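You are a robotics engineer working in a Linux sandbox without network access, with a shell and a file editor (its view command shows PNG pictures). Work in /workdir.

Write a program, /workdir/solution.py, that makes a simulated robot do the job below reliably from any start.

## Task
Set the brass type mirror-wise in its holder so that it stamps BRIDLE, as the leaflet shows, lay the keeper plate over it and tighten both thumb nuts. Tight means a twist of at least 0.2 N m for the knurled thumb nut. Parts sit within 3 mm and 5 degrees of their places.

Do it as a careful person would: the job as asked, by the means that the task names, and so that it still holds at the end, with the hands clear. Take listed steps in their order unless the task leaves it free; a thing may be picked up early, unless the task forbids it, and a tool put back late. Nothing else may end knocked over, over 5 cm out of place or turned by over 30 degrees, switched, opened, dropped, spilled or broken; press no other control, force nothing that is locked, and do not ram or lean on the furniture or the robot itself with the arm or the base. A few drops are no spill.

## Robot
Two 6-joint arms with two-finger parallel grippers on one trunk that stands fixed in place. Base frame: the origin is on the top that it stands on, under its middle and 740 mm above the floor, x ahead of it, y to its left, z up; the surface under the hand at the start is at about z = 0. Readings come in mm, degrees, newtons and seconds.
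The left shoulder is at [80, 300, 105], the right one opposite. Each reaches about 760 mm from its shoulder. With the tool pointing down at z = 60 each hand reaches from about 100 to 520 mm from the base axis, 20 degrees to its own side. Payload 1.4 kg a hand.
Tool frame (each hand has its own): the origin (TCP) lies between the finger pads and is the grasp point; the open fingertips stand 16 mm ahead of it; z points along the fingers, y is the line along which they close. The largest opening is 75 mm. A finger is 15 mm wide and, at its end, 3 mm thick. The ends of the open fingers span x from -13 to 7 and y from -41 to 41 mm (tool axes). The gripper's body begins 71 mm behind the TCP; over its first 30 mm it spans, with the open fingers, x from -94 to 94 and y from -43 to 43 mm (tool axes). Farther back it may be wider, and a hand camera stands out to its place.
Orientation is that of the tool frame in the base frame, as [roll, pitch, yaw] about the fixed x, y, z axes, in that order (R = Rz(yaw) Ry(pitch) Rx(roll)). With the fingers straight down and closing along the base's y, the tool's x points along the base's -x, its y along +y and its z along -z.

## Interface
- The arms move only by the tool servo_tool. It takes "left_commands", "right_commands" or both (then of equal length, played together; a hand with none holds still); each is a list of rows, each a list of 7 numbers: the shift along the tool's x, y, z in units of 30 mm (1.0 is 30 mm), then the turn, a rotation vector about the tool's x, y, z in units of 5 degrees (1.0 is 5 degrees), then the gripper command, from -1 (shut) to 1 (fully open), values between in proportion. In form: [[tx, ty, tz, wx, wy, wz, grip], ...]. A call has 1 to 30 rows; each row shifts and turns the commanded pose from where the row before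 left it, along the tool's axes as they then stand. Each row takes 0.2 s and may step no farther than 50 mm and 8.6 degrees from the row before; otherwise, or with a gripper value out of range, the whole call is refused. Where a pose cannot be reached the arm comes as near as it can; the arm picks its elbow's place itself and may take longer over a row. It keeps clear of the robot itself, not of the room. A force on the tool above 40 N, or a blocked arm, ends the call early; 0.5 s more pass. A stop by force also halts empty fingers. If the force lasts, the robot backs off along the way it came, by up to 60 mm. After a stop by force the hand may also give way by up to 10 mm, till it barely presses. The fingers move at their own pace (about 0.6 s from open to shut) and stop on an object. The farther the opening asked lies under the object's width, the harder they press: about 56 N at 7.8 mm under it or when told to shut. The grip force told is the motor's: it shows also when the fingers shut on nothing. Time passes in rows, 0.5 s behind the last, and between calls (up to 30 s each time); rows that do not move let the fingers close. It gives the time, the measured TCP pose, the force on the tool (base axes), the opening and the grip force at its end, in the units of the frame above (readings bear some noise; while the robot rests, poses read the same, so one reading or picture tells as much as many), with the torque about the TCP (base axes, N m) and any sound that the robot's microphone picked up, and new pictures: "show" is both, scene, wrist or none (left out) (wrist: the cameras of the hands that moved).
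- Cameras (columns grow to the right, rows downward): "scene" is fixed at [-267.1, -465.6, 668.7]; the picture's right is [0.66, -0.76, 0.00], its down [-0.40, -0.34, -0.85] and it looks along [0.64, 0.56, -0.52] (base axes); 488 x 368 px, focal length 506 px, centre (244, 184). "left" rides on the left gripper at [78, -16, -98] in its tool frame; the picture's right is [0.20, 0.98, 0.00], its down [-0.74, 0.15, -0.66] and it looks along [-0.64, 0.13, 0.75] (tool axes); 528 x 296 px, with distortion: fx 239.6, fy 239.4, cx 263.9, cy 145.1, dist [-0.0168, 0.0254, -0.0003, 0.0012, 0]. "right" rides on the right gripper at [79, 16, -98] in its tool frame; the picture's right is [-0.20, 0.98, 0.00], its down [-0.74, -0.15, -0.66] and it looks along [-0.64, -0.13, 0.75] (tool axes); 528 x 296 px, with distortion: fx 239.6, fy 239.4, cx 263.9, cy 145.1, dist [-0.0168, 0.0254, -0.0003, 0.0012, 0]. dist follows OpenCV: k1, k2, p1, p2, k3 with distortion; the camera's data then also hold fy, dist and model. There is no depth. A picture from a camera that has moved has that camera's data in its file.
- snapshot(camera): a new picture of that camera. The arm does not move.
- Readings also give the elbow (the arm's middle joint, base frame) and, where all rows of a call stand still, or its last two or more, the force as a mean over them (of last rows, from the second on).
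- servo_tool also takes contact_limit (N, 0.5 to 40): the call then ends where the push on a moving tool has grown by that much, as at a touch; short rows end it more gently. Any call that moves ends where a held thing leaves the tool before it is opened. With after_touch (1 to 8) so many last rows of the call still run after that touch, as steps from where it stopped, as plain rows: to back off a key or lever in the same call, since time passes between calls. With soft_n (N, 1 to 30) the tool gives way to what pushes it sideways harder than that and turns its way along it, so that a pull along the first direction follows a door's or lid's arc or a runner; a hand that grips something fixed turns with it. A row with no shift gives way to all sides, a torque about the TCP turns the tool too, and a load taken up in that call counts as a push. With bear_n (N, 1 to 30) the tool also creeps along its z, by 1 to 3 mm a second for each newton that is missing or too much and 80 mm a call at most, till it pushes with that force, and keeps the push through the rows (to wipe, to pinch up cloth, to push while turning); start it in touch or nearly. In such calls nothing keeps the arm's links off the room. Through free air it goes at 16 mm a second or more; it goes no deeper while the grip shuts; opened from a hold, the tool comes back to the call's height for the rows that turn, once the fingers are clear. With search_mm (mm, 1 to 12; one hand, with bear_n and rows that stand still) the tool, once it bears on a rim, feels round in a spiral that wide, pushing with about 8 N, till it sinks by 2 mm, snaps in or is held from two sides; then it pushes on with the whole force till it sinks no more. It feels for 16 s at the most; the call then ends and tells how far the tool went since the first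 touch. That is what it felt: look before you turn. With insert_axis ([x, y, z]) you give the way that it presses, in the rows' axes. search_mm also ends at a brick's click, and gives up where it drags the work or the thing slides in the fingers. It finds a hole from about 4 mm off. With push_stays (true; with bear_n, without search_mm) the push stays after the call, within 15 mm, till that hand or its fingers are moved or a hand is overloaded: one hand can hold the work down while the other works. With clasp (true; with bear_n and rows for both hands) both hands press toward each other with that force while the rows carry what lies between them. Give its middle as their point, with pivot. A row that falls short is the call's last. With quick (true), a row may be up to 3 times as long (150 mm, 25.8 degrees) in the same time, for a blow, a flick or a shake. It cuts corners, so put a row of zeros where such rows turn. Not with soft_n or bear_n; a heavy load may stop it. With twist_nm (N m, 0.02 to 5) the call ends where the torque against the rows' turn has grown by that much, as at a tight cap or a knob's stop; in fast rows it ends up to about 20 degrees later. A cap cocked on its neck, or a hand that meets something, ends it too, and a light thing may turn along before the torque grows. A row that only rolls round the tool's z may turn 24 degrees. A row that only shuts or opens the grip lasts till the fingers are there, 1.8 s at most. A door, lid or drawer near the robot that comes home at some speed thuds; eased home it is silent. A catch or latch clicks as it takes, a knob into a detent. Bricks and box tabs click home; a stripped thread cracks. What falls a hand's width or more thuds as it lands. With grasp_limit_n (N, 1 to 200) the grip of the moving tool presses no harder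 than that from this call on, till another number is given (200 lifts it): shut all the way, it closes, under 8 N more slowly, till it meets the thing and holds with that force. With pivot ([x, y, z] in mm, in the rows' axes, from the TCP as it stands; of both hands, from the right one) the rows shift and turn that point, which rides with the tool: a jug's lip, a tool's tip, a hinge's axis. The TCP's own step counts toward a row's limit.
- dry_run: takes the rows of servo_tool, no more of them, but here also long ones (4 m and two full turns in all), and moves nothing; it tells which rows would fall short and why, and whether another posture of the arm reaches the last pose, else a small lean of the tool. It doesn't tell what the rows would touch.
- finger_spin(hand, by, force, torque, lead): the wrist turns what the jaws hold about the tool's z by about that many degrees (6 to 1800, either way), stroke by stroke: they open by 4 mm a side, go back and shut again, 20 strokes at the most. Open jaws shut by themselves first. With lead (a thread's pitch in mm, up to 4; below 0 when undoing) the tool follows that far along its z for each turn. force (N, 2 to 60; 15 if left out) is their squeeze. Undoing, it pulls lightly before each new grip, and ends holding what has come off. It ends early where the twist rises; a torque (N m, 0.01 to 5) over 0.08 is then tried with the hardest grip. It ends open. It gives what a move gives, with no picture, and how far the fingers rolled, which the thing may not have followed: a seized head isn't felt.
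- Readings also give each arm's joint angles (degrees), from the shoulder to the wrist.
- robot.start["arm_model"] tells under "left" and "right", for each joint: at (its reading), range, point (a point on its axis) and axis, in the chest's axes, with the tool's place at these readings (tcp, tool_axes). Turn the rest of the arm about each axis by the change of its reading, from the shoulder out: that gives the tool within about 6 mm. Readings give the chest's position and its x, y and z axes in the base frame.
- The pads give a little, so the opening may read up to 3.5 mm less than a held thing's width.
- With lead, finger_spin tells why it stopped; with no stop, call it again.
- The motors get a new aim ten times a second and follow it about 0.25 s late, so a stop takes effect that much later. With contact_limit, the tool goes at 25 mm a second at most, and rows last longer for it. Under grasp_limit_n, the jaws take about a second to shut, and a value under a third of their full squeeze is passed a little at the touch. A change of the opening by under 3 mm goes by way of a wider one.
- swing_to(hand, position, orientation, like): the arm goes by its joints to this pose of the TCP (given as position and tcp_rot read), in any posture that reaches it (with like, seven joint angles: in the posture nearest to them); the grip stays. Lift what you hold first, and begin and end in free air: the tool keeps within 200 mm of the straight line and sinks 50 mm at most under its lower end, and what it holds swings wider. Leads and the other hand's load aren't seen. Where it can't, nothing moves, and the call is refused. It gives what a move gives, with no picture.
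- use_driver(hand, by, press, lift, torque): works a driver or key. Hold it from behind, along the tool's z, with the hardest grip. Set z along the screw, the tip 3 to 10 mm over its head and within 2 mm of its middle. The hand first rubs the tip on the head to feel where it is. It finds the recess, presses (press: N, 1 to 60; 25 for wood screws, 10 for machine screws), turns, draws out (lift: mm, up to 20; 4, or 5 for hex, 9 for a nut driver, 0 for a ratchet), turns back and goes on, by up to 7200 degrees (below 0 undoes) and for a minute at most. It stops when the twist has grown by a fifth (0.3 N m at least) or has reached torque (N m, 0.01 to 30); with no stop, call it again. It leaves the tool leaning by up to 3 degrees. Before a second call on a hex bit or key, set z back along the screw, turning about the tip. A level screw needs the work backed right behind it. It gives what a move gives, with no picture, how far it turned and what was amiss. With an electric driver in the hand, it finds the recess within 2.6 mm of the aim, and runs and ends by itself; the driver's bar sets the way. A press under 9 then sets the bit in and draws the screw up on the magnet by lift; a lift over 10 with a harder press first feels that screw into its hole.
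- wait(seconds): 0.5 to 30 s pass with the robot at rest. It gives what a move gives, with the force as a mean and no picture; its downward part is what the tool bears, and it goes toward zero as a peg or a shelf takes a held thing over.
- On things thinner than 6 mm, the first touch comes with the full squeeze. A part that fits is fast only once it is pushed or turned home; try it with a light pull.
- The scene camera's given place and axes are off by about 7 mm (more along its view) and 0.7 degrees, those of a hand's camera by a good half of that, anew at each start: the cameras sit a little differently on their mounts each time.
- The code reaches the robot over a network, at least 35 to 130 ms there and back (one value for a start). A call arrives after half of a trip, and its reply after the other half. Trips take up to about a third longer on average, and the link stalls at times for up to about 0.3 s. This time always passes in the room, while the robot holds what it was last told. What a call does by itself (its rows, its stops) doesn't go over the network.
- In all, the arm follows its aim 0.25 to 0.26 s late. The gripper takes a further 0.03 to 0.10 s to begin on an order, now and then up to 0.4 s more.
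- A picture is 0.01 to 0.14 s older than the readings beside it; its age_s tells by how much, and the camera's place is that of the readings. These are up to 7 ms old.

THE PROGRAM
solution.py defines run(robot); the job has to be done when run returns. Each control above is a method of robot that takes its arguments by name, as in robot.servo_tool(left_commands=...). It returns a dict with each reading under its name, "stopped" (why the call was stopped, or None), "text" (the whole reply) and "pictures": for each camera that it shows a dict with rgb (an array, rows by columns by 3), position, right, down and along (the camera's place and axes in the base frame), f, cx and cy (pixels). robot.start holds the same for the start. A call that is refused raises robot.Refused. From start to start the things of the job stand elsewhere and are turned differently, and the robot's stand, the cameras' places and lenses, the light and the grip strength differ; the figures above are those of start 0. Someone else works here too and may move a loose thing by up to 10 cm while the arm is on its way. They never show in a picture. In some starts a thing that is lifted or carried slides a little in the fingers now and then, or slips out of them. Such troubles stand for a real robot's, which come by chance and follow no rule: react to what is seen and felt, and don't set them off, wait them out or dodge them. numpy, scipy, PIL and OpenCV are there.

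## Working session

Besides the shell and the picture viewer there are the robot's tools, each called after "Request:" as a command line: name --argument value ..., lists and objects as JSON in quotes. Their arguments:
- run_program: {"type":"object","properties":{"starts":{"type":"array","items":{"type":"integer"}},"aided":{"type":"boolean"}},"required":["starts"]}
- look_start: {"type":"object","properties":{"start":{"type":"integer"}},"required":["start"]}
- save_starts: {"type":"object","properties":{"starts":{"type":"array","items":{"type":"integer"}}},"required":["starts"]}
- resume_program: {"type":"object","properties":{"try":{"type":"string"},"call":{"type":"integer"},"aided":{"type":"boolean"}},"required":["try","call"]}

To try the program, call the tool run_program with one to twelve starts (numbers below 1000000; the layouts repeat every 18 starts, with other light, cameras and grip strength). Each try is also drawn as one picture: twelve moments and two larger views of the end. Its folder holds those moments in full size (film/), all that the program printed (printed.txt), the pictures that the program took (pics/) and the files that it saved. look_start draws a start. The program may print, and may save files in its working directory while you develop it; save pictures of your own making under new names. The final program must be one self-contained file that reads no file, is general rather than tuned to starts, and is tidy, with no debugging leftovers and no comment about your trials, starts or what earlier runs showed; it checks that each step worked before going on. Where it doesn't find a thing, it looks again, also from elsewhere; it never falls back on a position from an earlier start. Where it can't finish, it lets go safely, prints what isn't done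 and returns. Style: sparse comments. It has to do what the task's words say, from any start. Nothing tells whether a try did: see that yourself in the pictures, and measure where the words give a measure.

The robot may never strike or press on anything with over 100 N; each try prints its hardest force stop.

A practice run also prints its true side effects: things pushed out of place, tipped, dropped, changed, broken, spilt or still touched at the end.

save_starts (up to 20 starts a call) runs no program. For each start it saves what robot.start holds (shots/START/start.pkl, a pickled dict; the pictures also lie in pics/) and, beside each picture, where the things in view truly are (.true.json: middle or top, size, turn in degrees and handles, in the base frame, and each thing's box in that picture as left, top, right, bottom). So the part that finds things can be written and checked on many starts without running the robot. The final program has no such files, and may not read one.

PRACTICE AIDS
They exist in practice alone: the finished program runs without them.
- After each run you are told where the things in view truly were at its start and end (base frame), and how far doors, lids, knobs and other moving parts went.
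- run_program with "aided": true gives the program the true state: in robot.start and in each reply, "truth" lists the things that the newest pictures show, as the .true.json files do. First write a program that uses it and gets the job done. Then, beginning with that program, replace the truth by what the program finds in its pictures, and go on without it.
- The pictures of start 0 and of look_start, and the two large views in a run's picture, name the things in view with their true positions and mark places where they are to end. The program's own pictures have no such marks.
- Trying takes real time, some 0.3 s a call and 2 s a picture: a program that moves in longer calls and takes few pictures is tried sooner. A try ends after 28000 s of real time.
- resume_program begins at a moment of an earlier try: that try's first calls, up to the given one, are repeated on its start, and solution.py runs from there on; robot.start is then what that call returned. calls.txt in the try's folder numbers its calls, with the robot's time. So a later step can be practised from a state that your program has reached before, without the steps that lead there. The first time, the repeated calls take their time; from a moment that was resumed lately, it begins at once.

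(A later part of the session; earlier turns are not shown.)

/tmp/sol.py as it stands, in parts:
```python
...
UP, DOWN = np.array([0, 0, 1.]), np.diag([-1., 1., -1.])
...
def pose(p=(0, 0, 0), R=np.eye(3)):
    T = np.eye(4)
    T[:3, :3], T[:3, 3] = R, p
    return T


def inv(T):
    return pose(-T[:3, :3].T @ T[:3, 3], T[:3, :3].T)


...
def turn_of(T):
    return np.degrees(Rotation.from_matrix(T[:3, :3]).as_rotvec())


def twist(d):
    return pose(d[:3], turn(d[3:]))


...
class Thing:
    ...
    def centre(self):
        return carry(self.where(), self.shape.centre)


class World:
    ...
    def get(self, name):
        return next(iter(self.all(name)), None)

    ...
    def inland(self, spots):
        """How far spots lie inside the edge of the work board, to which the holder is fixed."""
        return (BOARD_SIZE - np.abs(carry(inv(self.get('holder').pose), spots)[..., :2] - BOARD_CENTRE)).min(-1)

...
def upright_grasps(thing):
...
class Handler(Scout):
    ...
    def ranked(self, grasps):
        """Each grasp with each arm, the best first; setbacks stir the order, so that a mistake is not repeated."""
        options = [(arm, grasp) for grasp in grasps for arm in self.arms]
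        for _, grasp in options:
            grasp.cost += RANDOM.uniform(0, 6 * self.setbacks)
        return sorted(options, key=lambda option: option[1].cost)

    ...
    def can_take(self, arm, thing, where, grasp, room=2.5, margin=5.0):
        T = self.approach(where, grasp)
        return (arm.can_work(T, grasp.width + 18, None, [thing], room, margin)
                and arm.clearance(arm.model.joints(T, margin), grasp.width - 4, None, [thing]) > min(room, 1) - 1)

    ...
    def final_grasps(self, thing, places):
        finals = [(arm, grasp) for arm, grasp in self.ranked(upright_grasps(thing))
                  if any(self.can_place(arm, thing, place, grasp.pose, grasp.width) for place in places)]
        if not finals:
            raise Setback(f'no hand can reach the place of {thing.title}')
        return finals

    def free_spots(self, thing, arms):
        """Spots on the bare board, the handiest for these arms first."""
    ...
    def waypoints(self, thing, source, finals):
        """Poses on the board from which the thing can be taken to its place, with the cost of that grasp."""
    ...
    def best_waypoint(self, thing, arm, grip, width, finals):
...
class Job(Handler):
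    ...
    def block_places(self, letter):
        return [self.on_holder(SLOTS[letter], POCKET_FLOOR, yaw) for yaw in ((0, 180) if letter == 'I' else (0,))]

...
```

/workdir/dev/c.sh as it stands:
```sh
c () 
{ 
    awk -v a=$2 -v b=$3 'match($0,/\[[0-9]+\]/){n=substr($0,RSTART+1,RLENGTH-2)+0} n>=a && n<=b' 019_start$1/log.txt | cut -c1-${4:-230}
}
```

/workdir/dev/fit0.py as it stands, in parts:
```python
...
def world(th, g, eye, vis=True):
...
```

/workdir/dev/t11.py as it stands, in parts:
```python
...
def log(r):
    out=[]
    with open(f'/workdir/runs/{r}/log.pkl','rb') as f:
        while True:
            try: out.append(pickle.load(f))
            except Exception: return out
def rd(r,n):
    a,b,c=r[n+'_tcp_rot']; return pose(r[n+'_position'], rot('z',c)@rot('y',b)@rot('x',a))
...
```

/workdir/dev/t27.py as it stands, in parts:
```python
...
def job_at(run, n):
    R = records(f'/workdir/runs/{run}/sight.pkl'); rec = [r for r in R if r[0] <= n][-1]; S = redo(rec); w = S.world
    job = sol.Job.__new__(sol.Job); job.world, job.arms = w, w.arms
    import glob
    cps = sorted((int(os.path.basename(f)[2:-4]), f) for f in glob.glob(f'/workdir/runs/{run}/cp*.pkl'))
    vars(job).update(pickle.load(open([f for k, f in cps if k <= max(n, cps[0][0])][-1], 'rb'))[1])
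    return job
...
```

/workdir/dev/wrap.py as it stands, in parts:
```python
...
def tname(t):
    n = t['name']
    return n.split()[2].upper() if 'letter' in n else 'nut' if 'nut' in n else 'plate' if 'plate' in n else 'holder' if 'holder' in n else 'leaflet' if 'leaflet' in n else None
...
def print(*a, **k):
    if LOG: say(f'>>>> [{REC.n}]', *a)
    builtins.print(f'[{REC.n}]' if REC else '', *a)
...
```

```bash
cd /workdir/dev; cat > t28.py <<'EOF'
from t27 import *
job = job_at('019_start105', 210); b = job.world.get('E'); job.setbacks = 0
print(b.pose, job.world.inland(b.centre()))
finals = job.final_grasps(b, job.block_places('E'))
d = lambda a, g: (a.name[0], g.width, turn_of(g.pose @ pose(R=DOWN)).round().tolist())
print([d(*f) for f in finals])
for a, g in job.ranked(upright_grasps(b)):
    if job.can_take(a, b, b.pose, g, 1): print(d(a, g), job.best_waypoint(b, a, g.pose, g.width, finals) is not None)
print(job.free_spots(b, [job.arms[0], finals[0][0]])[:12])
print(list(job.waypoints(b, job.arms[0], finals))[:3].__len__())
EOF
python3 t28.py; cd ../runs; . ../dev/c.sh; grep -n "nut" 019_start112/log.txt | cut -c1-200 | head -12
```

```text
[[ -0.97   0.26   0.   511.78]
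 [ -0.26  -0.97  -0.   360.92]
 [ -0.    -0.     1.     9.  ]
 [  0.     0.     0.     1.  ]] 125.1135134275807
[('l', 22, [-31.0, 0.0, 177.0]), ('l', 22, [-47.0, 0.0, 174.0]), ('l', 22, [0.0, -40.0, 0.0]), ('l', 22, [-62.0, 0.0, 169.0])]
('l', 22, [31.0, -0.0, 177.0]) False
('l', 22, [47.0, -0.0, 174.0]) False
('l', 22, [62.0, -0.0, 169.0]) False
[[370. 360.  24.]
 [370. 310.  24.]
 [395. 285.  24.]
 [395. 385.  24.]
 [420. 385.  24.]
 [345. 335.  24.]
 [420. 260.  24.]
 [345. 310.  24.]
 [445. 385.  24.]
 [445. 260.  24.]
 [445. 410.  24.]
 [320. 310.  24.]]
3
4:  [5] pic 3 r 0.9s holder 1.3,-0.9,-0.5,-0 | leaflet@535,132,-90 | R 1.4,-1.0,-0.1,-0 | nut 1.3,-3.4,-0.2,0
6:  [9] pic 5 r 1.4s leaflet@535,134,-89 | nut 2.5,-3.4,-0.3,0 | B 2.7,-3.9,-0.1,0 | H 1.5,-5.3,-0.1,2 hints b211,411 b408,369 b262,424 b356,419
7:  [12] pic 6 l 1.5s E 5.0,0.5,-0.1,4 | P 3.2,4.5,-0.1,4 | T 8.1,13.6,-0.1,4 | nut 1.8,24.8,-9.2,0
23:  [31] pic 12 r 0.4s holder! | leaflet@536,134,-90 | nut 2.8,-2.7,-0.3,0 | B 2.9,-3.3,-0.1,0
33:  [42] pic 14 r 0.4s holder 1.4,-1.4,-0.6,0 | nut 2.7,-2.3,-0.3,0 | B 3.7,-2.1,-0.1,1
124:  [138] pic 32 l 0.3s E 1.9,1.0,-0.1,0 | P 2.0,1.3,-0.1,0 | T 2.5,0.7,-0.2,0 | nut 14.3,9.3,-9.2,0 | D 2.8,1.3,-0.1,-1
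127:  [140] pic 33 l 0.2s leaflet@535,135,-90 | T 2.4,0.5,-0.2,0 | nut 23.5,11.7,-8.9,0 | D 2.6,0.9,-0.1,-1
176:  [191] pic 43 l 0.2s E 2.3,1.1,-0.1,0 | P 2.1,0.6,-0.1,0 | T 2.4,0.1,-0.2,0 | nut 12.1,-1.0,-8.7,0 | plate 1.5,-0.7,-0.6,0 | rests@287,184,-90
195:  [211] pic 47 l 0.4s holder 2.0,-1.3,-0.6,-0 | leaflet@534,134,-90 | R 2.4,-1.3,0.1,0 | nut 2.0,-1.6,-0.4,0 | I 2.4,-1.2,0.0,0 | L 2.6,-1.0,-0.3,0 | E 2.2,-0.6,-0.1,0 | B 2.3,-1.4,-0.1,-0 | D 2.2
218:[231] pick nut right at [471.99 -90.68] grasp [  8.   8. -90.] cost 10.0
219:  [234] pic 52 r 0.1s nut 2.0,-1.5,-0.4,0 | H 1.8,-2.3,-0.1,1
224:  [241] pic 53 r 0.3s holder 1.8,-1.2,-0.8,-0 | leaflet@534,134,-90 | nut* 1.7,-1.2,-0.2,0 | H 1.8,-2.2,-0.1,1 | plate 1.6,-0.1,0.7,0 | B 2.2,-1.3,-0.4,-0
```

```bash
cd /workdir/dev; cat > t29.py <<'EOF'
from t11 import *
run, a, b = sys.argv[1], int(sys.argv[2]), int(sys.argv[3]); n = sys.argv[4] if len(sys.argv) > 4 else 'left'
L = log(run)
for i in range(a, b + 1):
    name, kw, r = L[i]; rows = np.array(kw.get(n + '_commands') or [[0] * 7]); T = rd(r, n); U = rd(L[i - 1][2], n); cmd = U
    for row in rows: cmd = cmd @ twist(row[:6] * (30, 30, 30, 5, 5, 5))
    print(i, len(rows), 'cmd', (cmd[:3, 3] - U[:3, 3]).round(1), turn_of(cmd @ inv(U)).round(1), 'got', (T[:3, 3] - U[:3, 3]).round(1), turn_of(T @ inv(U)).round(1), 'at', T[:3, 3], 'w', r[n + '_gripper_width'], 'F', r[n + '_contact_force'], r['stopped'] or '',
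          [(tname(t), t['centre'], t['yaw'], t['tilt']) for t in r.get('truth') or [] if tname(t) in sys.argv[5:]] if r.get('pictures') else '')
EOF
python3 t29.py 019_start100 37 46 left B holder; python3 t29.py 019_start104 33 43 left B holder; . ./c.sh; cd ../runs; c 104 33 43 200
```

```text
37 1 cmd [0. 0. 0.] [0. 0. 0.] got [-0.2 -0.5 -0.1] [ 0.   0.  -0.1] at [410.7  73.8  69. ] w 19.6 F [-0.3, -0.4, -0.8]  [('B', [415.0, 89.0, 54.0], -91.0, 9), ('holder', [415.0, 135.0, 28.0], -90.0, 0)]
38 1 cmd [ 1.3  1.4 -3.1] [0.1 0.1 0.2] got [ 1.9  0.8 -0.6] [-0.2 -0.1  0.3] at [412.6  74.6  68.4] w 19.6 F [-2.1, 1.4, -2.3]  
39 17 cmd [  0.1  -6.3 -26.2] [ 0.5  8.2 -0.6] got [ -1.7  -3.9 -20.8] [ 1.1  7.9 -0.5] at [410.9  70.7  47.6] w 19.6 F [-2.6, 1.7, -0.3]  
40 8 cmd [-0.  -7.3  3. ] [-2.   0.1 -0.2] got [ 0.4 -0.7  0.3] [-1.1  0.5 -0.4] at [411.3  70.   47.9] w 19.6 F [-1.5, 2.5, -0.2]  
41 2 cmd [-0.8  5.7  1.9] [ 1.   0.1 -0.2] got [0.4 0.5 0.2] [ 0.1 -0.   0. ] at [411.7  70.5  48.1] w 19.6 F [-0.1, 1.1, 1.3]  
42 3 cmd [0. 0. 0.] [0. 0. 0.] got [0.6 3.4 0.3] [ 0.9 -0.1  0.1] at [412.3  73.9  48.4] w 27.7 F [1.0, 0.0, 1.2]  
43 2 cmd [-0.2  0.5 34.2] [ 0. -0.  0.] got [ 2.6 -1.3 32.1] [-0.6 -0.8 -0.1] at [414.9  72.6  80.5] w 27.7 F [-2.9, 1.2, -1.5]  
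44 1 cmd [0. 0. 0.] [0. 0. 0.] got [ 0.8 -0.5  1.2] [-0.1 -0.2 -0. ] at [415.7  72.1  81.7] w 27.7 F [-0.8, -0.7, -0.2]  [('B', [415.0, 91.0, 36.0], -90.0, 0), ('holder', [415.0, 135.0, 28.0], -90.0, 0)]
45 7 cmd [ 46.4 -64.   16.4] [-13.3 -10.7  35. ] got [ 44.2 -64.9  16.4] [-13.7  -9.6  35.1] at [459.9   7.2  98.1] w 27.7 F [1.0, -0.5, 0.3]  
46 1 cmd [0. 0. 0.] [0. 0. 0.] got [ 0.   0.  -0.1] [0. 0. 0.] at [459.9   7.2  98. ] w 27.7 F [0.6, -0.3, -0.4]  [('B', [415.0, 91.0, 36.0], -90.0, 0), ('holder', [415.0, 135.0, 28.0], -90.0, 0)]
33 1 cmd [0. 0. 0.] [0. 0. 0.] got [0.  0.  0.1] [0. 0. 0.] at [263.  394.2 165.8] w 0.0 F [-0.3, 0.5, -0.5]  
34 1 cmd [0. 0. 0.] [0. 0. 0.] got [0. 0. 0.] [0. 0. 0.] at [263.  394.2 165.8] w 0.0 F [0.7, 0.2, -1.0]  [('B', [468.0, 40.0, 61.0], -90.0, 10), ('holder', [465.0, 85.0, 28.0], -90.0, 0)]
35 1 cmd [0. 0. 0.] [0. 0. 0.] got [0.  0.1 0. ] [0. 0. 0.] at [263.  394.3 165.8] w 0.0 F [-0.4, 0.0, 0.0]  
36 1 cmd [0. 0. 0.] [0. 0. 0.] got [ 0.  -0.1  0. ] [0. 0. 0.] at [263.  394.2 165.8] w 0.0 F [0.2, -0.4, -0.8]  
37 1 cmd [0. 0. 0.] [0. 0. 0.] got [-0.1 -0.2  0.1] [0. 0. 0.] at [262.9 394.  165.9] w 0.0 F [-0.3, -0.3, 1.1]  
38 1 cmd [0. 0. 0.] [0. 0. 0.] got [0.  0.1 0. ] [0. 0. 0.] at [262.9 394.1 165.9] w 0.0 F [-0.8, 0.7, -1.6]  
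39 1 cmd [0. 0. 0.] [0. 0. 0.] got [ 0.  -0.1  0. ] [0. 0. 0.] at [262.9 394.  165.9] w 0.0 F [1.0, 0.4, 0.3]  
40 1 cmd [0. 0. 0.] [0. 0. 0.] got [0.  0.1 0. ] [0. 0. 0.] at [262.9 394.1 165.9] w 0.0 F [0.0, -0.5, 0.3]  
41 1 cmd [0. 0. 0.] [0. 0. 0.] got [0. 0. 0.] [0. 0. 0.] at [262.9 394.1 165.9] w 0.0 F [0.4, 0.2, 0.2]  [('B', [465.0, 40.0, 36.0], -90.0, 0), ('holder', [465.0, 85.0, 28.0], -90.0, 0)]
42 1 cmd [0. 0. 0.] [0. 0. 0.] got [ 0.1 -0.1  0. ] [0. 0. 0.] at [263.  394.  165.9] w 0.0 F [0.0, 0.4, 0.3]  
43 1 cmd [0. 0. 0.] [0. 0. 0.] got [-0.1  0.1  0.1] [0. 0. 0.] at [262.9 394.1 166. ] w 0.0 F [0.4, -1.2, 0.5]  [('B', [465.0, 40.0, 36.0], -90.0, 0), ('holder', [465.0, 85.0, 28.0], -90.0, 0)]
    [33] move [  0.49   0.86 -25.25  -0.04  -0.01   0.55] -> [-2.36 -0.54 -6.66 -0.68  0.94  0.47] F [-0.4  0.3 -1. ] {'contact_limit': 22}
  [34] pic 14 r 0.2s holder -2.7,-6.4,-0.6,-0 | leaflet@580,77,-90 | B* -2.4,-5.9,-0.6,-1 | nut -2.5,-6.4,-0.4,0 hints b481,-295 n244,89
    [35] move [-2.43  0.14 -9.53 -0.56  1.34  0.45] -> [-0.14  0.93  2.37  0.26  0.16 -0.46] F [-2. -1. -1.] 
    [36] press -> B [46.64  0.74  9.5 ] rot [ 0.51  0.55 -0.14] F [-3.9 -1.3 -0.6] M [-0.03  0.02 -0.02] 
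    [37] press -> B [49.8   0.97 10.06] rot [ 0.55 -0.55  0.2 ] F [-0.8  0.9 -0.1] M [ 0.04  0.04 -0.03] 
    [40] move [ 0.    0.   31.37  0.    0.    0.  ] -> [ 1.22  0.67 -1.08  0.16 -0.11  0.01] F [-2.4 -0.7 -0.3] 
  [41] pic 15 r 0.3s holder -2.7,-7.5,-0.7,-0 | leaflet@580,76,-90 | B -2.9,-7.2,-0.4,-0 | nut -2.2,-7.4,-0.4,0 hints b481,-295 n244,89
  [43] pic 16 r 0.2s holder -2.7,-7.4,-0.7,-0 | leaflet@580,76,-90 | B -3.2,-7.1,0.4,-0 | nut -2.2,-7.4,-0.5,0 hints b481,-295 n244,89
```

```bash
cd /workdir/runs; . ../dev/c.sh; c 100 163 178 190; echo; c 101 58 72 190; echo; c 116 180 191 190;  echo; c 116 247 261 190
```

```text
    [165] move [ 0.    0.   30.83  0.    0.    0.  ] -> [-1.47  0.81  2.85  0.1   0.17 -0.02] F [ 0.8  0.5 -0.6] 
  [166] pic 41 l 0.6s holder 4.2,8.5,0.1,-1 | leaflet@539,148,-91 | nut 7.2,11.3,-0.8,0 | L 4.8,8.3,0.7,-1 | I 4.4,8.4,0.7,-1 | D 4.7,8.3,0.9,-1 | T 8.5,13.0,-0.5,-1 | plate 4.7,11.1,-0.4,-1
== checkpoint 166 set_type ('BRIDL',)
     true [415.0, 135.0, 28.0] -90.0 [('B', 51.0, 0.0, 36.0, -90.0, 0), ('R', 31.0, 0.0, 36.0, -90.0, 0), ('I', 11.0, 0.0, 36.0, -90.0, 0), ('D', -9.0, 0.0, 36.0, -90.0, 0), ('L', -29.0, 0.0
==== [166] set_type ('BRIDLE',) t=378
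[166] choose_grasp 
[166] pick E left at [479.36 464.91] grasp [  0.   0. 180.] cost 0.0
  [168] pic 42 l 0.2s leaflet@539,148,-91 | E 10.5,14.2,0.0,-1
    [169] move [ -0.47   1.62 -38.29   0.13   0.52   0.22] -> [ 2.69  1.27  3.18  0.54 -0.91 -0.23] F [-1.2 -0.7 -0.1] {'contact_limit': 22}
    [170] move [ 2.69  1.27 -1.82  0.54 -0.91 -0.23] -> [-0.03  0.45  1.38  0.08 -0.27 -0.13] F [-0.1  0.7 -0.2] 
>>>> [172] Setback: the E block was not caught.
    [173] move [ 0.    0.   42.96  0.    0.    0.  ] -> [-1.55 -1.74 -4.96 -0.36  0.97  0.01] F [-3.4 -2.1 -0.8] 
  [175] pic 43 l 0.6s holder 4.2,8.6,0.1,-1 | leaflet@539,148,-91 | nut 7.2,11.2,-0.8,0 | L 4.8,8.8,0.6,-1 | I 4.3,8.5,0.6,-1 | R 4.0,8.6,0.6,-1 | D 4.6,8.4,0.9,-1 | plate 4.7,11.1,-0.4,-1 |
[175] examine block [479.49 465.16  24.  ]
  [177] pic 44 l 0.5s leaflet@539,147,-91 | E 10.0,14.1,-0.1,-1
[177] choose_grasp 
[177] pick E left at [479.99 465.14] grasp [  0.   0. 180.] cost 8.80548163526573

    [58] move [ 0.    0.   30.16  0.    0.    0.  ] -> [-3.73  1.05  3.36  0.27  0.5   0.01] F [-0.5 -0.9 -1. ] 
  [59] pic 17 l 0.5s holder 1.3,0.2,-0.7,-1 | leaflet@486,136,-90 | plate 1.8,1.1,-0.3,-1 | nut 2.2,2.2,-0.4,0 | B 0.8,-0.8,-0.0,-0 | R 1.3,-0.6,-0.2,-1
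== checkpoint 59 set_type ('BR',)
     true [365.0, 135.0, 28.0] -90.0 [('B', 51.0, 0.0, 36.0, -90.0, 0), ('R', 31.0, 0.0, 36.0, -90.0, 0)]
==== [59] set_type ('BRI',) t=133
[59] choose_grasp 
[59] pick I left at [150.63  38.52] grasp [  0.   0. 180.] cost 0.0
  [61] pic 18 l 0.4s leaflet@486,137,-90 | plate 1.7,0.9,-0.3,-1 | I -0.5,2.0,-0.1,1 | nut 2.1,1.9,-0.4,0
    [62] move [-0.78  1.18 -5.35  1.12 -0.24 -1.02] -> [ 1.69 -0.95 -1.19 -0.19  0.49  0.1 ] F [ 0.   1.7 -0.7] 
    [63] move [  1.69  -0.95 -36.71  -0.19   0.49   0.1 ] -> [ 1.12 -0.9   0.31 -0.24  0.25  0.01] F [ 0.2 -0.2  0.3] {'contact_limit': 22}
    [64] move [ 1.12 -0.9  -4.69 -0.24  0.25  0.01] -> [-0.65 -0.8   1.41 -0.34 -0.11 -0.09] F [-0.1 -1.4  0.7] 
>>>> [66] Setback: the I block was not caught.
    [67] move [ 0.    0.   43.71  0.    0.    0.  ] -> [ 0.04 -0.16  1.84 -0.44 -0.26  0.21] F [ 0.1  1.8 -1.7] 
  [69] pic 19 l 0.2s holder 1.1,-0.3,-0.5,-1 | leaflet@486,139,-90 | B 0.7,-1.0,0.2,0 | R 1.2,-0.9,0.0,-1
[69] examine block [150.46  37.97  24.  ]
  [71] pic 20 l 0.6s holder 0.7,-0.4,-0.4,-0 | plate 0.8,0.6,-0.4,-1 | H -2.2,-2.5,-0.1,-2 | nut -2.4,0.1,-0.2,0 | I -1.6,0.7,-0.1,1
[71] choose_grasp 
[71] pick I left at [149.45  37.75] grasp [  0.   0. 180.] cost 3.7724515331820134

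    [180] move [-2.14  3.52 -4.65  1.01  1.32  0.73] -> [-0.11  0.44  0.86 -0.2  -0.34  0.39] F [5.  1.8 1. ] 
    [181] move [ -0.11   0.44 -34.64  -0.2   -0.34   0.39] -> [ 1.7  -0.76  2.51  0.27 -0.88 -0.29] F [ 0.4  0.4 -0.6] {'contact_limit': 22}
    [182] move [ 1.7  -0.76 -2.49  0.27 -0.88 -0.29] -> [ 0.93 -0.15  1.06 -0.12  0.   -0.14] F [ 1.2  0.6 -0.3] 
    [184] move [ 0.   0.  55.5  0.   0.   0. ] -> [ 0.15  0.81 -0.12 -0.2   0.35  0.01] F [ 0.  -0.1 -2.2] 
  [186] pic 41 l 1.0s holder 2.3,4.4,-0.6,0 | leaflet@585,91,-90 | nut! | E* 2.2,6.5,-1.3,-0 | nut! | plate 2.0,4.7,-0.5,0 | L 1.8,4.5,-0.2,0 hints n541,293
    [187] move [  1.39  -1.8  -25.81   0.75  -0.95   0.2 ] -> [-1.93 -1.29 -3.23  0.01  0.38  0.05] F [-0.4 -0.7 -0.1] {'contact_limit': 22}
  [188] pic 42 l 0.8s holder 2.3,4.4,-0.7,0 | leaflet@585,91,-90 | nut! | D 2.7,4.5,-0.2,0 | E* 2.5,6.6,-1.4,0 | T 1.7,5.9,-0.1,0 | plate 2.0,4.7,-0.6,0 | L 1.8,4.6,-0.2,0 hints n541,293
    [189] move [-1.58 -0.71 -6.68  0.43  0.31  0.13] -> [-0.25 -0.06 -0.98 -0.08  0.19 -0.16] F [ 0.  1. -1.] 
>>>> [189] Setback: the left arm cannot reach.
    [190] move [ 0.    0.   31.19  0.    0.    0.  ] -> [ 1.06 -0.57  5.43 -0.25 -0.52  0.03] F [-1.6  0.6 -2.1] 
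[190] set_aside [395. 285.] 90

    [247] move [ 0.    0.   30.12  0.    0.    0.  ] -> [-1.16  0.18  3.7   0.18  0.41 -0.19] F [1.6 0.6 0.3] 
  [248] pic 53 l 0.5s holder 2.4,4.6,-0.6,0 | R 2.9,4.4,0.0,1 | E 2.4,5.8,-0.3,1 | B 2.9,4.6,0.2,1 | plate 2.4,5.7,1.1,-0 | rests@337,140,-90 | L 2.7,4.7,-0.2,0
== checkpoint 248 lay_plate ()
     true [465.0, 85.0, 28.0] -90.0 [('B', 51.0, 0.0, 36.0, -90.0, 0), ('R', 31.0, 0.0, 36.0, -90.0, 0), ('I', 11.0, 0.0, 36.0, -90.0, 0), ('D', -9.0, 0.0, 36.0, -90.0, 0), ('L', -29.0, 0.0,
==== [248] fasten (100.0,) t=577
[248] choose_grasp 
[248] pick nut right at [ 521.21 -115.06] grasp [  8.   8. -90.] cost 10.0
  [251] pic 54 r 0.2s nut 3.3,5.0,-0.4,0 | H 3.1,3.6,-0.1,1
    [252] move [ -1.46   0.92 -47.62   0.31   0.31   0.07] -> [ 1.4   0.11 -0.82  0.2  -0.25 -0.04] F [-0.6  0.3  0.1] {'contact_limit': 22}
    [253] move [ 1.4   0.11 -5.82  0.2  -0.25 -0.04] -> [ 0.19 -0.27 -1.43 -0.1   0.14  0.05] F [ 2.6 -0.1  0.5] 
>>>> [255] Setback: the nut was not caught.
    [256] move [ 0.    0.   52.97  0.    0.    0.  ] -> [-1.08 -0.37 -1.62 -0.    0.2   0.04] F [-2.6  0.  -0.4] 
  [258] pic 55 r 0.6s holder 2.7,4.7,-0.4,0 | leaflet@584,91,-90 | R 3.1,4.5,0.2,1 | E 2.6,5.8,-0.1,1 | B 3.0,4.7,0.3,0 | plate 2.3,5.0,0.6,-0 | L 2.9,4.9,-0.1,0 | I 3.1,5.0,-0.1,0
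[258] examine nut [ 521.32 -115.     24.  ]
  [260] pic 56 r 0.2s leaflet@584,91,-90 | nut 4.2,3.1,-0.2,0
[260] choose_grasp 
[260] pick nut right at [ 567.19 -162.87] grasp [ -5. -20. -30.] cost 25.759975948561397
```

```bash
cd /workdir/runs; . ../dev/c.sh; c 116 290 306 190; echo; c 105 428 440 190; echo; grep -n "====\|>>>>\|examine\|salvage\|move_aside\|pick\|set_aside" 019_start117/log.txt | cut -c1-120 | sed -n 1,75p
```

```text
  [290] pic 63 r 0.3s holder 2.7,4.9,-0.5,0 | plate 2.3,4.8,0.4,-0 | rests@337,140,-90 | nut 3.4,4.8,-0.9,0
    [291] move [-0.39 -0.76 -5.67 -0.47  0.42 -0.09] -> [ 0.47 -0.51 -0.67 -0.08  0.08 -0.16] F [-0.2  0.6  0. ] 
    [293] press ->  F [-2.4 -3.5 -0.4] M [-0.08 -0.02  0.02] {'twist_nm': 0.2}
   stroke -168..-304 -> (np.int64(-304), False) M 0.02 open 26.4 err [-0.21  1.03  0.81  0.18 -0.11 -0.55]
    [295] press ->  F [-3.3 -1.1 -0.8] M [0.03 0.   0.01] 
  [296] pic 64 r 0.3s holder 2.8,4.9,-0.6,0 | plate 2.5,4.7,0.2,-0 | rests@337,140,-90 | nut 3.6,4.7,-0.4,0
    [298] press ->  F [-2.3 -2.1  0.3] M [-0.09 -0.04  0.02] {'twist_nm': 0.2}
   stroke -168..-304 -> (np.int64(-304), False) M 0.02 open 25.7 err [-0.    1.01  2.17 -0.18 -0.33 -0.41]
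    [300] press ->  F [2.7 1.2 0.9] M [ 0.01 -0.02  0.01] 
  [301] pic 65 r 0.4s holder 2.9,5.0,-0.7,0 | B 3.3,4.8,-0.1,0 | plate 2.5,4.8,0.0,-0 | rests@337,140,-90 | nut! hints b355,33
>>>> [301] Setback: the nut left its stud.
    [302] move [ 0.    0.   29.27  0.    0.    0.  ] -> [-0.03  0.33 -0.23  0.01 -0.    0.  ] F [-2.  -1.5 -1.2] 
  [304] pic 66 r 0.6s holder 3.2,4.8,-0.5,0 | leaflet@584,91,-90 | R 3.6,4.6,-0.1,1 | E 3.1,5.8,-0.3,1 | T 1.7,6.1,-0.1,-0 | B 3.4,4.7,-0.1,0 | plate 2.7,4.7,0.0,-0 | L 3.4,5.0,-0.3,0 | I 3.
[304] plan_stroke 
  [306] pic 67 r 0.2s holder 3.0,4.7,-0.5,0 | leaflet@584,91,-90 | B 3.3,4.6,-0.1,0 | plate 2.6,4.5,0.0,-0 | rests@337,140,-90 | nut 3.7,4.5,-1.0,0 hints b355,33 b489,100

  [428] pic 86 l 0.2s leaflet@579,89,-89 | P -9.9,-0.6,-0.1,1 | E -3.7,1.2,0.1,2 | plate -2.2,0.4,0.4,1 | rests@331,134,-89 | T -8.1,2.0,-0.1,1 | nut -5.1,1.4,-0.2,0
    [429] move [ 0.4  -0.87 -5.82 -0.12  0.24 -0.14] -> [-0.12 -0.47 -0.51  0.17 -0.13  0.07] F [-1.8  1.3 -0.4] 
    [431] press ->  F [-5.6 -0.1  0.2] M [ 0.01 -0.42  0.05] {'twist_nm': 0.2}
   stroke -216..-352 -> (np.int64(-352), False) M 0.05 open 25.9 err [-0.31  0.72  0.14 -0.21 -0.19 -0.28]
    [433] press ->  F [-2.2  2.6 -0.1] M [-0.07 -0.01  0.01] 
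  [434] pic 87 l 0.4s leaflet@579,89,-89 | P -9.9,-0.6,-0.1,1 | E -4.8,0.9,-0.1,2 | plate -2.4,0.2,0.2,1 | nut! hints n492,254
>>>> [434] Setback: the nut left its stud.
    [435] move [ 0.    0.   31.44  0.    0.    0.  ] -> [ 0.07  0.57  4.75 -0.11 -0.46 -0.  ] F [-0.4  0.1 -0.3] 
  [437] pic 88 l 0.4s holder -3.5,0.9,-0.8,1 | leaflet@579,89,-89 | nut -1.7,0.4,-0.8,0 | R -2.5,1.6,-0.3,1 | D -3.4,1.5,-0.3,1 | E -4.9,1.0,-0.2,2 | plate -2.5,0.4,-0.1,1 | B -2.2,1.4,-0.3,
[437] plan_stroke 
  [439] pic 89 l 0.2s leaflet@579,89,-89 | P -9.8,-0.6,-0.1,1 | plate -2.6,0.4,-0.1,1 | T -8.0,2.0,-0.1,1 | nut -5.4,1.3,-1.0,0
    [440] move [ 1.62  2.37 -3.49 -0.3  -0.    0.74] -> [-0.43  0.6  -1.44 -0.05  0.04  0.03] F [0.5 0.2 0.5] 

3:==== [0] survey () t=2
11:[18] examine plate [304.8  140.53  24.  ]
16:==== [22] set_type ('B',) t=57
18:[22] pick B right at [ 356.85 -178.7 ] grasp [ 24. -24.  88.] cost 35.0
37:==== [44] set_type ('BR',) t=103
38:[44] examine block [334.3  396.92  24.  ]
42:[49] pick R left at [363.9  321.39] grasp [-16.   0. 179.] cost 10.0
47:>>>> [57] Setback: the R block slipped out of the hand.
49:[58] examine block [362.7  322.53  24.  ]
52:[60] pick R left at [366.07 320.95] grasp [-16.   0. 179.] cost 10.0
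69:==== [79] set_type ('BRI',) t=173
71:[79] pick I left at [229.16  45.17] grasp [  0.   0. 180.] cost 0.0
89:==== [99] set_type ('BRID',) t=218
91:[99] pick D left at [217.92 349.56] grasp [  0.   0. 180.] cost 0.0
106:>>>> [119] Setback: the D block is not at its place.
112:[125] examine block [412.64  84.31  24.  ]
115:[129] salvage block [418.26 118.21  24.  ]
116:   (salvage computed 10s)
117:   (examine computed 11s)
118:[129] examine block [352.65 559.34  24.  ]
121:[133] salvage block [360.3  561.18  15.  ]
122:   (salvage computed 9s)
123:   (examine computed 9s)
124:[133] examine block [ 263.67 -163.75   24.  ]
127:[137] salvage block [ 254.69 -169.9    24.  ]
128:   (salvage computed 7s)
129:   (examine computed 8s)
130:[137] examine block [418.26 118.21  24.  ]
133:[141] salvage block [420.7  113.18  24.  ]
134:   (salvage computed 10s)
135:   (examine computed 12s)
145:[163] examine block [420.19  86.07  24.  ]
148:[167] salvage block [427.72 121.2   24.  ]
149:   (salvage computed 11s)
150:   (examine computed 13s)
151:[167] examine block [358.14 576.55  24.  ]
154:[171] salvage block [351.52 559.75  15.  ]
155:   (salvage computed 9s)
156:   (examine computed 10s)
157:[171] move_aside block [356.03 565.67  10.32] tilt 87
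158:[171] pick block left at [349.64 550.06] grasp [ -0. -91.  -0.] cost 127.2004607201412
165:[179] set_aside [345. 435.] 0
171:[187] examine block [345.97 435.43  24.  ]
174:[191] salvage block [367.25 434.23  24.  ]
175:   (salvage computed 11s)
176:   (examine computed 12s)
177:[191] move_aside block [366.97 435.17  18.25] tilt 91
178:[191] pick block left at [350.08 434.78] grasp [  0. -84.   0.] cost 110.97152862186641
185:[199] set_aside [345. 435.] 0
191:[207] examine block [346.37 436.03  24.  ]
194:[211] salvage block [363.07 434.92  24.  ]
195:   (salvage computed 7s)
196:   (examine computed 8s)
197:[211] examine block [ 254.69 -169.9    24.  ]
200:[215] salvage block [ 266.13 -166.17   24.  ]
201:   (salvage computed 8s)
202:   (examine computed 10s)
203:[215] examine block [402.69 109.94  24.  ]
206:[219] salvage block [413.88 102.47  24.  ]
207:   (salvage computed 9s)
208:   (examine computed 10s)
214:[231] examine block [419.97 145.87  24.  ]
217:[235] salvage block [425.39 113.46  24.  ]
218:   (salvage computed 9s)
219:   (examine computed 11s)
228:[254] examine block [339.05 436.21  24.  ]
231:[258] salvage block [364.17 438.45  24.  ]
232:   (salvage computed 8s)
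233:   (examine computed 9s)
234:[258] move_aside block [369.07 436.3   18.82] tilt 88
235:[258] pick block left at [352.18 436.41] grasp [  0. -84.   0.] cost 104.2611278508155
239:>>>> [265] Setback: the block slipped out of the hand.
245:[270] examine block [369.12 435.12  24.  ]
248:[274] examine block [ 255.1  -178.38   24.  ]
251:[278] examine block [423.61 108.12  24.  ]
```

```bash
cd /workdir/dev; python3 t29.py 019_start100 171 172 | cut -c1-200; python3 t29.py 019_start101 65 66 | cut -c1-200; cd ../runs; . ../dev/c.sh; c 117 97 131 210 | grep -v " move \|computed"; cd ../dev; python3 rp.py 019_start117 3 1 25-33 >/dev/null
```

```text
171 4 cmd [0. 0. 0.] [0. 0. 0.] got [1.3 0.4 0.7] [ 0.2 -0.4 -0.1] at [472.1 460.9  35.9] w 31.0 F [1.8, 0.0, 1.0]  
172 3 cmd [0. 0. 0.] [0. 0. 0.] got [-0.9 -0.6 -0.7] [0. 0. 0.] at [471.2 460.3  35.2] w 39.8 F [0.7, -1.0, 0.1]  
65 4 cmd [0. 0. 0.] [0. 0. 0.] got [ 0.2 -0.9 -1. ] [-0.3  0.   0.1] at [147.9  34.9  37.4] w 31.2 F [0.0, -0.8, 1.5]  
66 3 cmd [0. 0. 0.] [0. 0. 0.] got [-0.7  1.1 -0.7] [ 0.2  0.1 -0. ] at [147.2  36.   36.7] w 40.0 F [-0.1, -0.4, -0.4]  
  [99] pic 27 l 0.6s holder -1.6,-0.1,-0.8,-0 | leaflet@531,135,-90 | I -1.6,0.1,-0.3,-0 | B -2.3,0.1,-0.3,-0 | plate -1.7,1.3,-0.5,-0 hints n423,-184 n439,-54 b353,559 b264,-164
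== checkpoint 99 set_type ('BRI',)
     true [415.0, 135.0, 28.0] -90.0 [('B', 51.0, 0.0, 36.0, -90.0, 0), ('R', 31.0, 0.0, 36.0, -90.0, 0), ('I', 11.0, 0.0, 36.0, -90.0, 0)]
==== [99] set_type ('BRID',) t=218
[99] choose_grasp 
[99] pick D left at [217.92 349.56] grasp [  0.   0. 180.] cost 0.0
  [101] pic 28 l 0.3s leaflet@531,135,-91 | D -0.4,3.8,-0.1,-0 | P 0.0,3.5,0.1,-1 | T 1.0,1.6,-0.2,-1 | plate -1.8,1.5,-0.6,-0 hints n423,-184 n439,-54 b353,559 b264,-164
  [107] pic 29 l 0.4s holder -1.8,0.0,-0.7,-1 | leaflet@531,135,-91 | D* -1.5,-0.0,-0.4,-0 | I -1.6,0.2,-0.3,-0 | T 1.0,1.7,-0.2,-1 | plate -1.9,1.4,-0.6,-0 | R -1.7,0.0,-0.2,-0 hints n423,-184 n439,-54 b353,55
  [110] pic 30 l 0.3s holder -1.8,-0.0,-0.7,-0 | leaflet@531,135,-91 | D* -1.9,-0.3,0.0,-0 | I -1.6,0.2,-0.3,-0 | plate -1.9,1.4,-0.6,-0 | R -1.7,-0.0,-0.2,-0 hints n423,-184 n439,-54 b353,559 b264,-164
    [112] press -> D [-10.18   1.12  10.04] rot [0.86 0.02 0.13] F [-1.4  1.4  1.1] M [-0.01  0.    0.  ] 
    [113] press -> D [-7.4   0.75  9.89] rot [ 0.48 -1.07  0.25] F [-1.7  1.6  0.6] M [ 0.    0.   -0.02] 
  [117] pic 31 l 1.0s holder -2.0,-0.1,-0.8,-0 | leaflet@531,135,-91 | D! | I! | plate -1.9,1.4,-0.6,-0 | R! hints n423,-184 n439,-54 b353,559 b264,-164 b427,122
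  [119] pic 32 l 0.7s holder -1.9,-0.1,-0.8,-0 | leaflet@531,135,-91 | plate -1.8,1.4,-0.6,-0 hints n423,-184 n439,-54 b353,559 b264,-164 b407,125
>>>> [119] Setback: the D block is not at its place.
  [121] pic 33 l 0.4s holder -1.8,-0.0,-0.7,-0 | nut -2.9,-0.3,-0.5,0 | B -2.5,0.1,-0.1,-0 hints n423,-184 n439,-54 b353,559 b264,-164 b416,128
[121] check_row 
  [123] pic 34 l 0.4s holder -1.6,0.1,-0.7,-0 | leaflet@531,135,-91 | nut -2.8,-0.3,-0.5,0 | B! hints n423,-184 b353,559 b264,-164 b417,119
[123] check_row 
  [125] pic 35 l 0.4s holder -1.7,0.2,-0.7,-0 | leaflet@531,135,-91 | nut -2.8,-0.3,-0.5,0 hints n423,-184 b353,559 b264,-164 b401,126
[125] examine block [412.64  84.31  24.  ]
  [127] pic 36 l 0.3s holder -1.7,0.2,-0.7,-0 hints n423,-184 b353,559 b264,-164 b411,116
  [129] pic 37 l 0.5s holder -1.6,0.3,-0.6,-0 | leaflet@531,135,-91 | nut -2.8,-0.3,-0.6,0 hints n423,-184 b353,559 b264,-164 b418,118
[129] salvage block [418.26 118.21  24.  ]
[129] examine block [352.65 559.34  24.  ]
  [131] pic 38 l 0.2s  hints n423,-184 b264,-164 b418,118 b355,561
```

View /tmp/m.png

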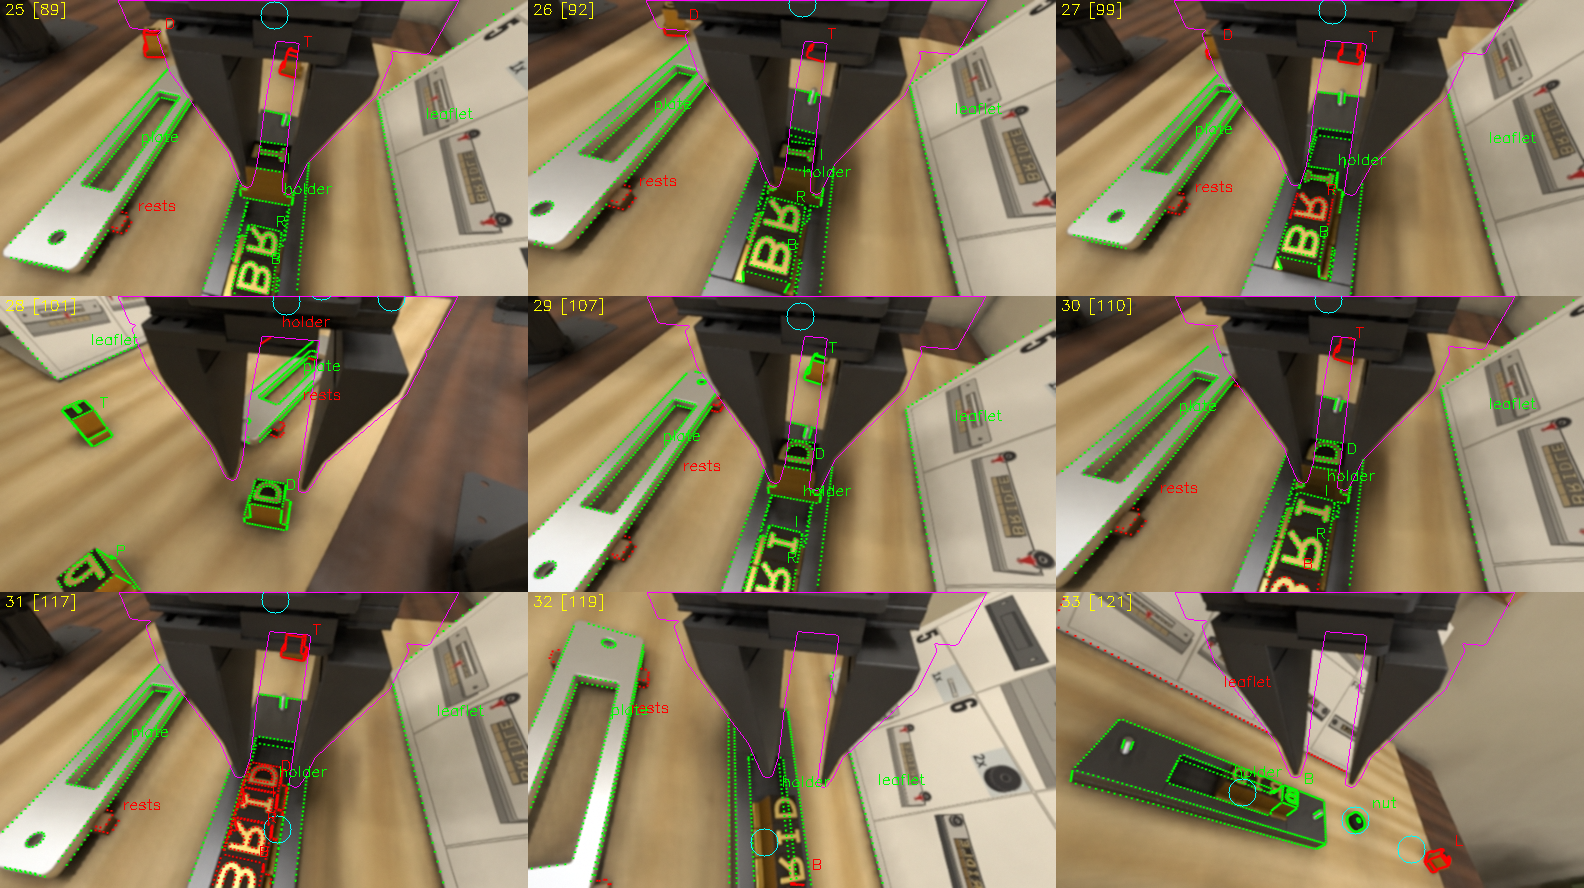

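```bash
cd /workdir; wc -l src/*; ls dev runs | head -150
```

```text
  199 src/a_geom.py
  195 src/b_shapes.py
  310 src/c_vision.py
  404 src/d_world.py
  273 src/e_arm.py
  368 src/f_job.py
  318 src/g_steps.py
 2067 total
dev:
base.py
build.py
c.sh
cams0.pkl
ed.py
fit0.py
kin0.py
lib.py
mont.py
mp.py
rp.py
seed.pkl
st.py
st2.py
t1.py
t10.py
t11.py
t12.py
t13.py
t14.py
t15.py
t16.py
t17.py
t18.py
t19.py
t2.py
t20.py
t21.py
t22.py
t23.py
t24.py
t25.py
t26.py
t27.py
t28.py
t29.py
t3.py
t4.py
t5.py
t6.py
t7.py
t8.py
t9.py
vis0.py
wrap.py
x1.py
x2.py
x3.py
x4.py
x5.py
x6.py
x7.py
x8.py
x9.py

runs:
002_start1
003_start0
004_start0
005_start0
006_start0
006_start1
007_start0
008_start0
009_start0
010_start0
011_start0
011_start2
012_start2
013_start0
013_start11
013_start5
014_start0
014_start1
014_start11
014_start5
015_start1
015_start12
015_start13
015_start16
015_start3
015_start7
016_start12
017_start0
017_start1
017_start11
017_start12
017_start13
017_start16
017_start2
017_start3
017_start4
017_start5
017_start7
017_start9
018_start0
019_start100
019_start101
019_start102
019_start103
019_start104
019_start105
019_start106
019_start107
019_start112
019_start114
019_start116
019_start117
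```

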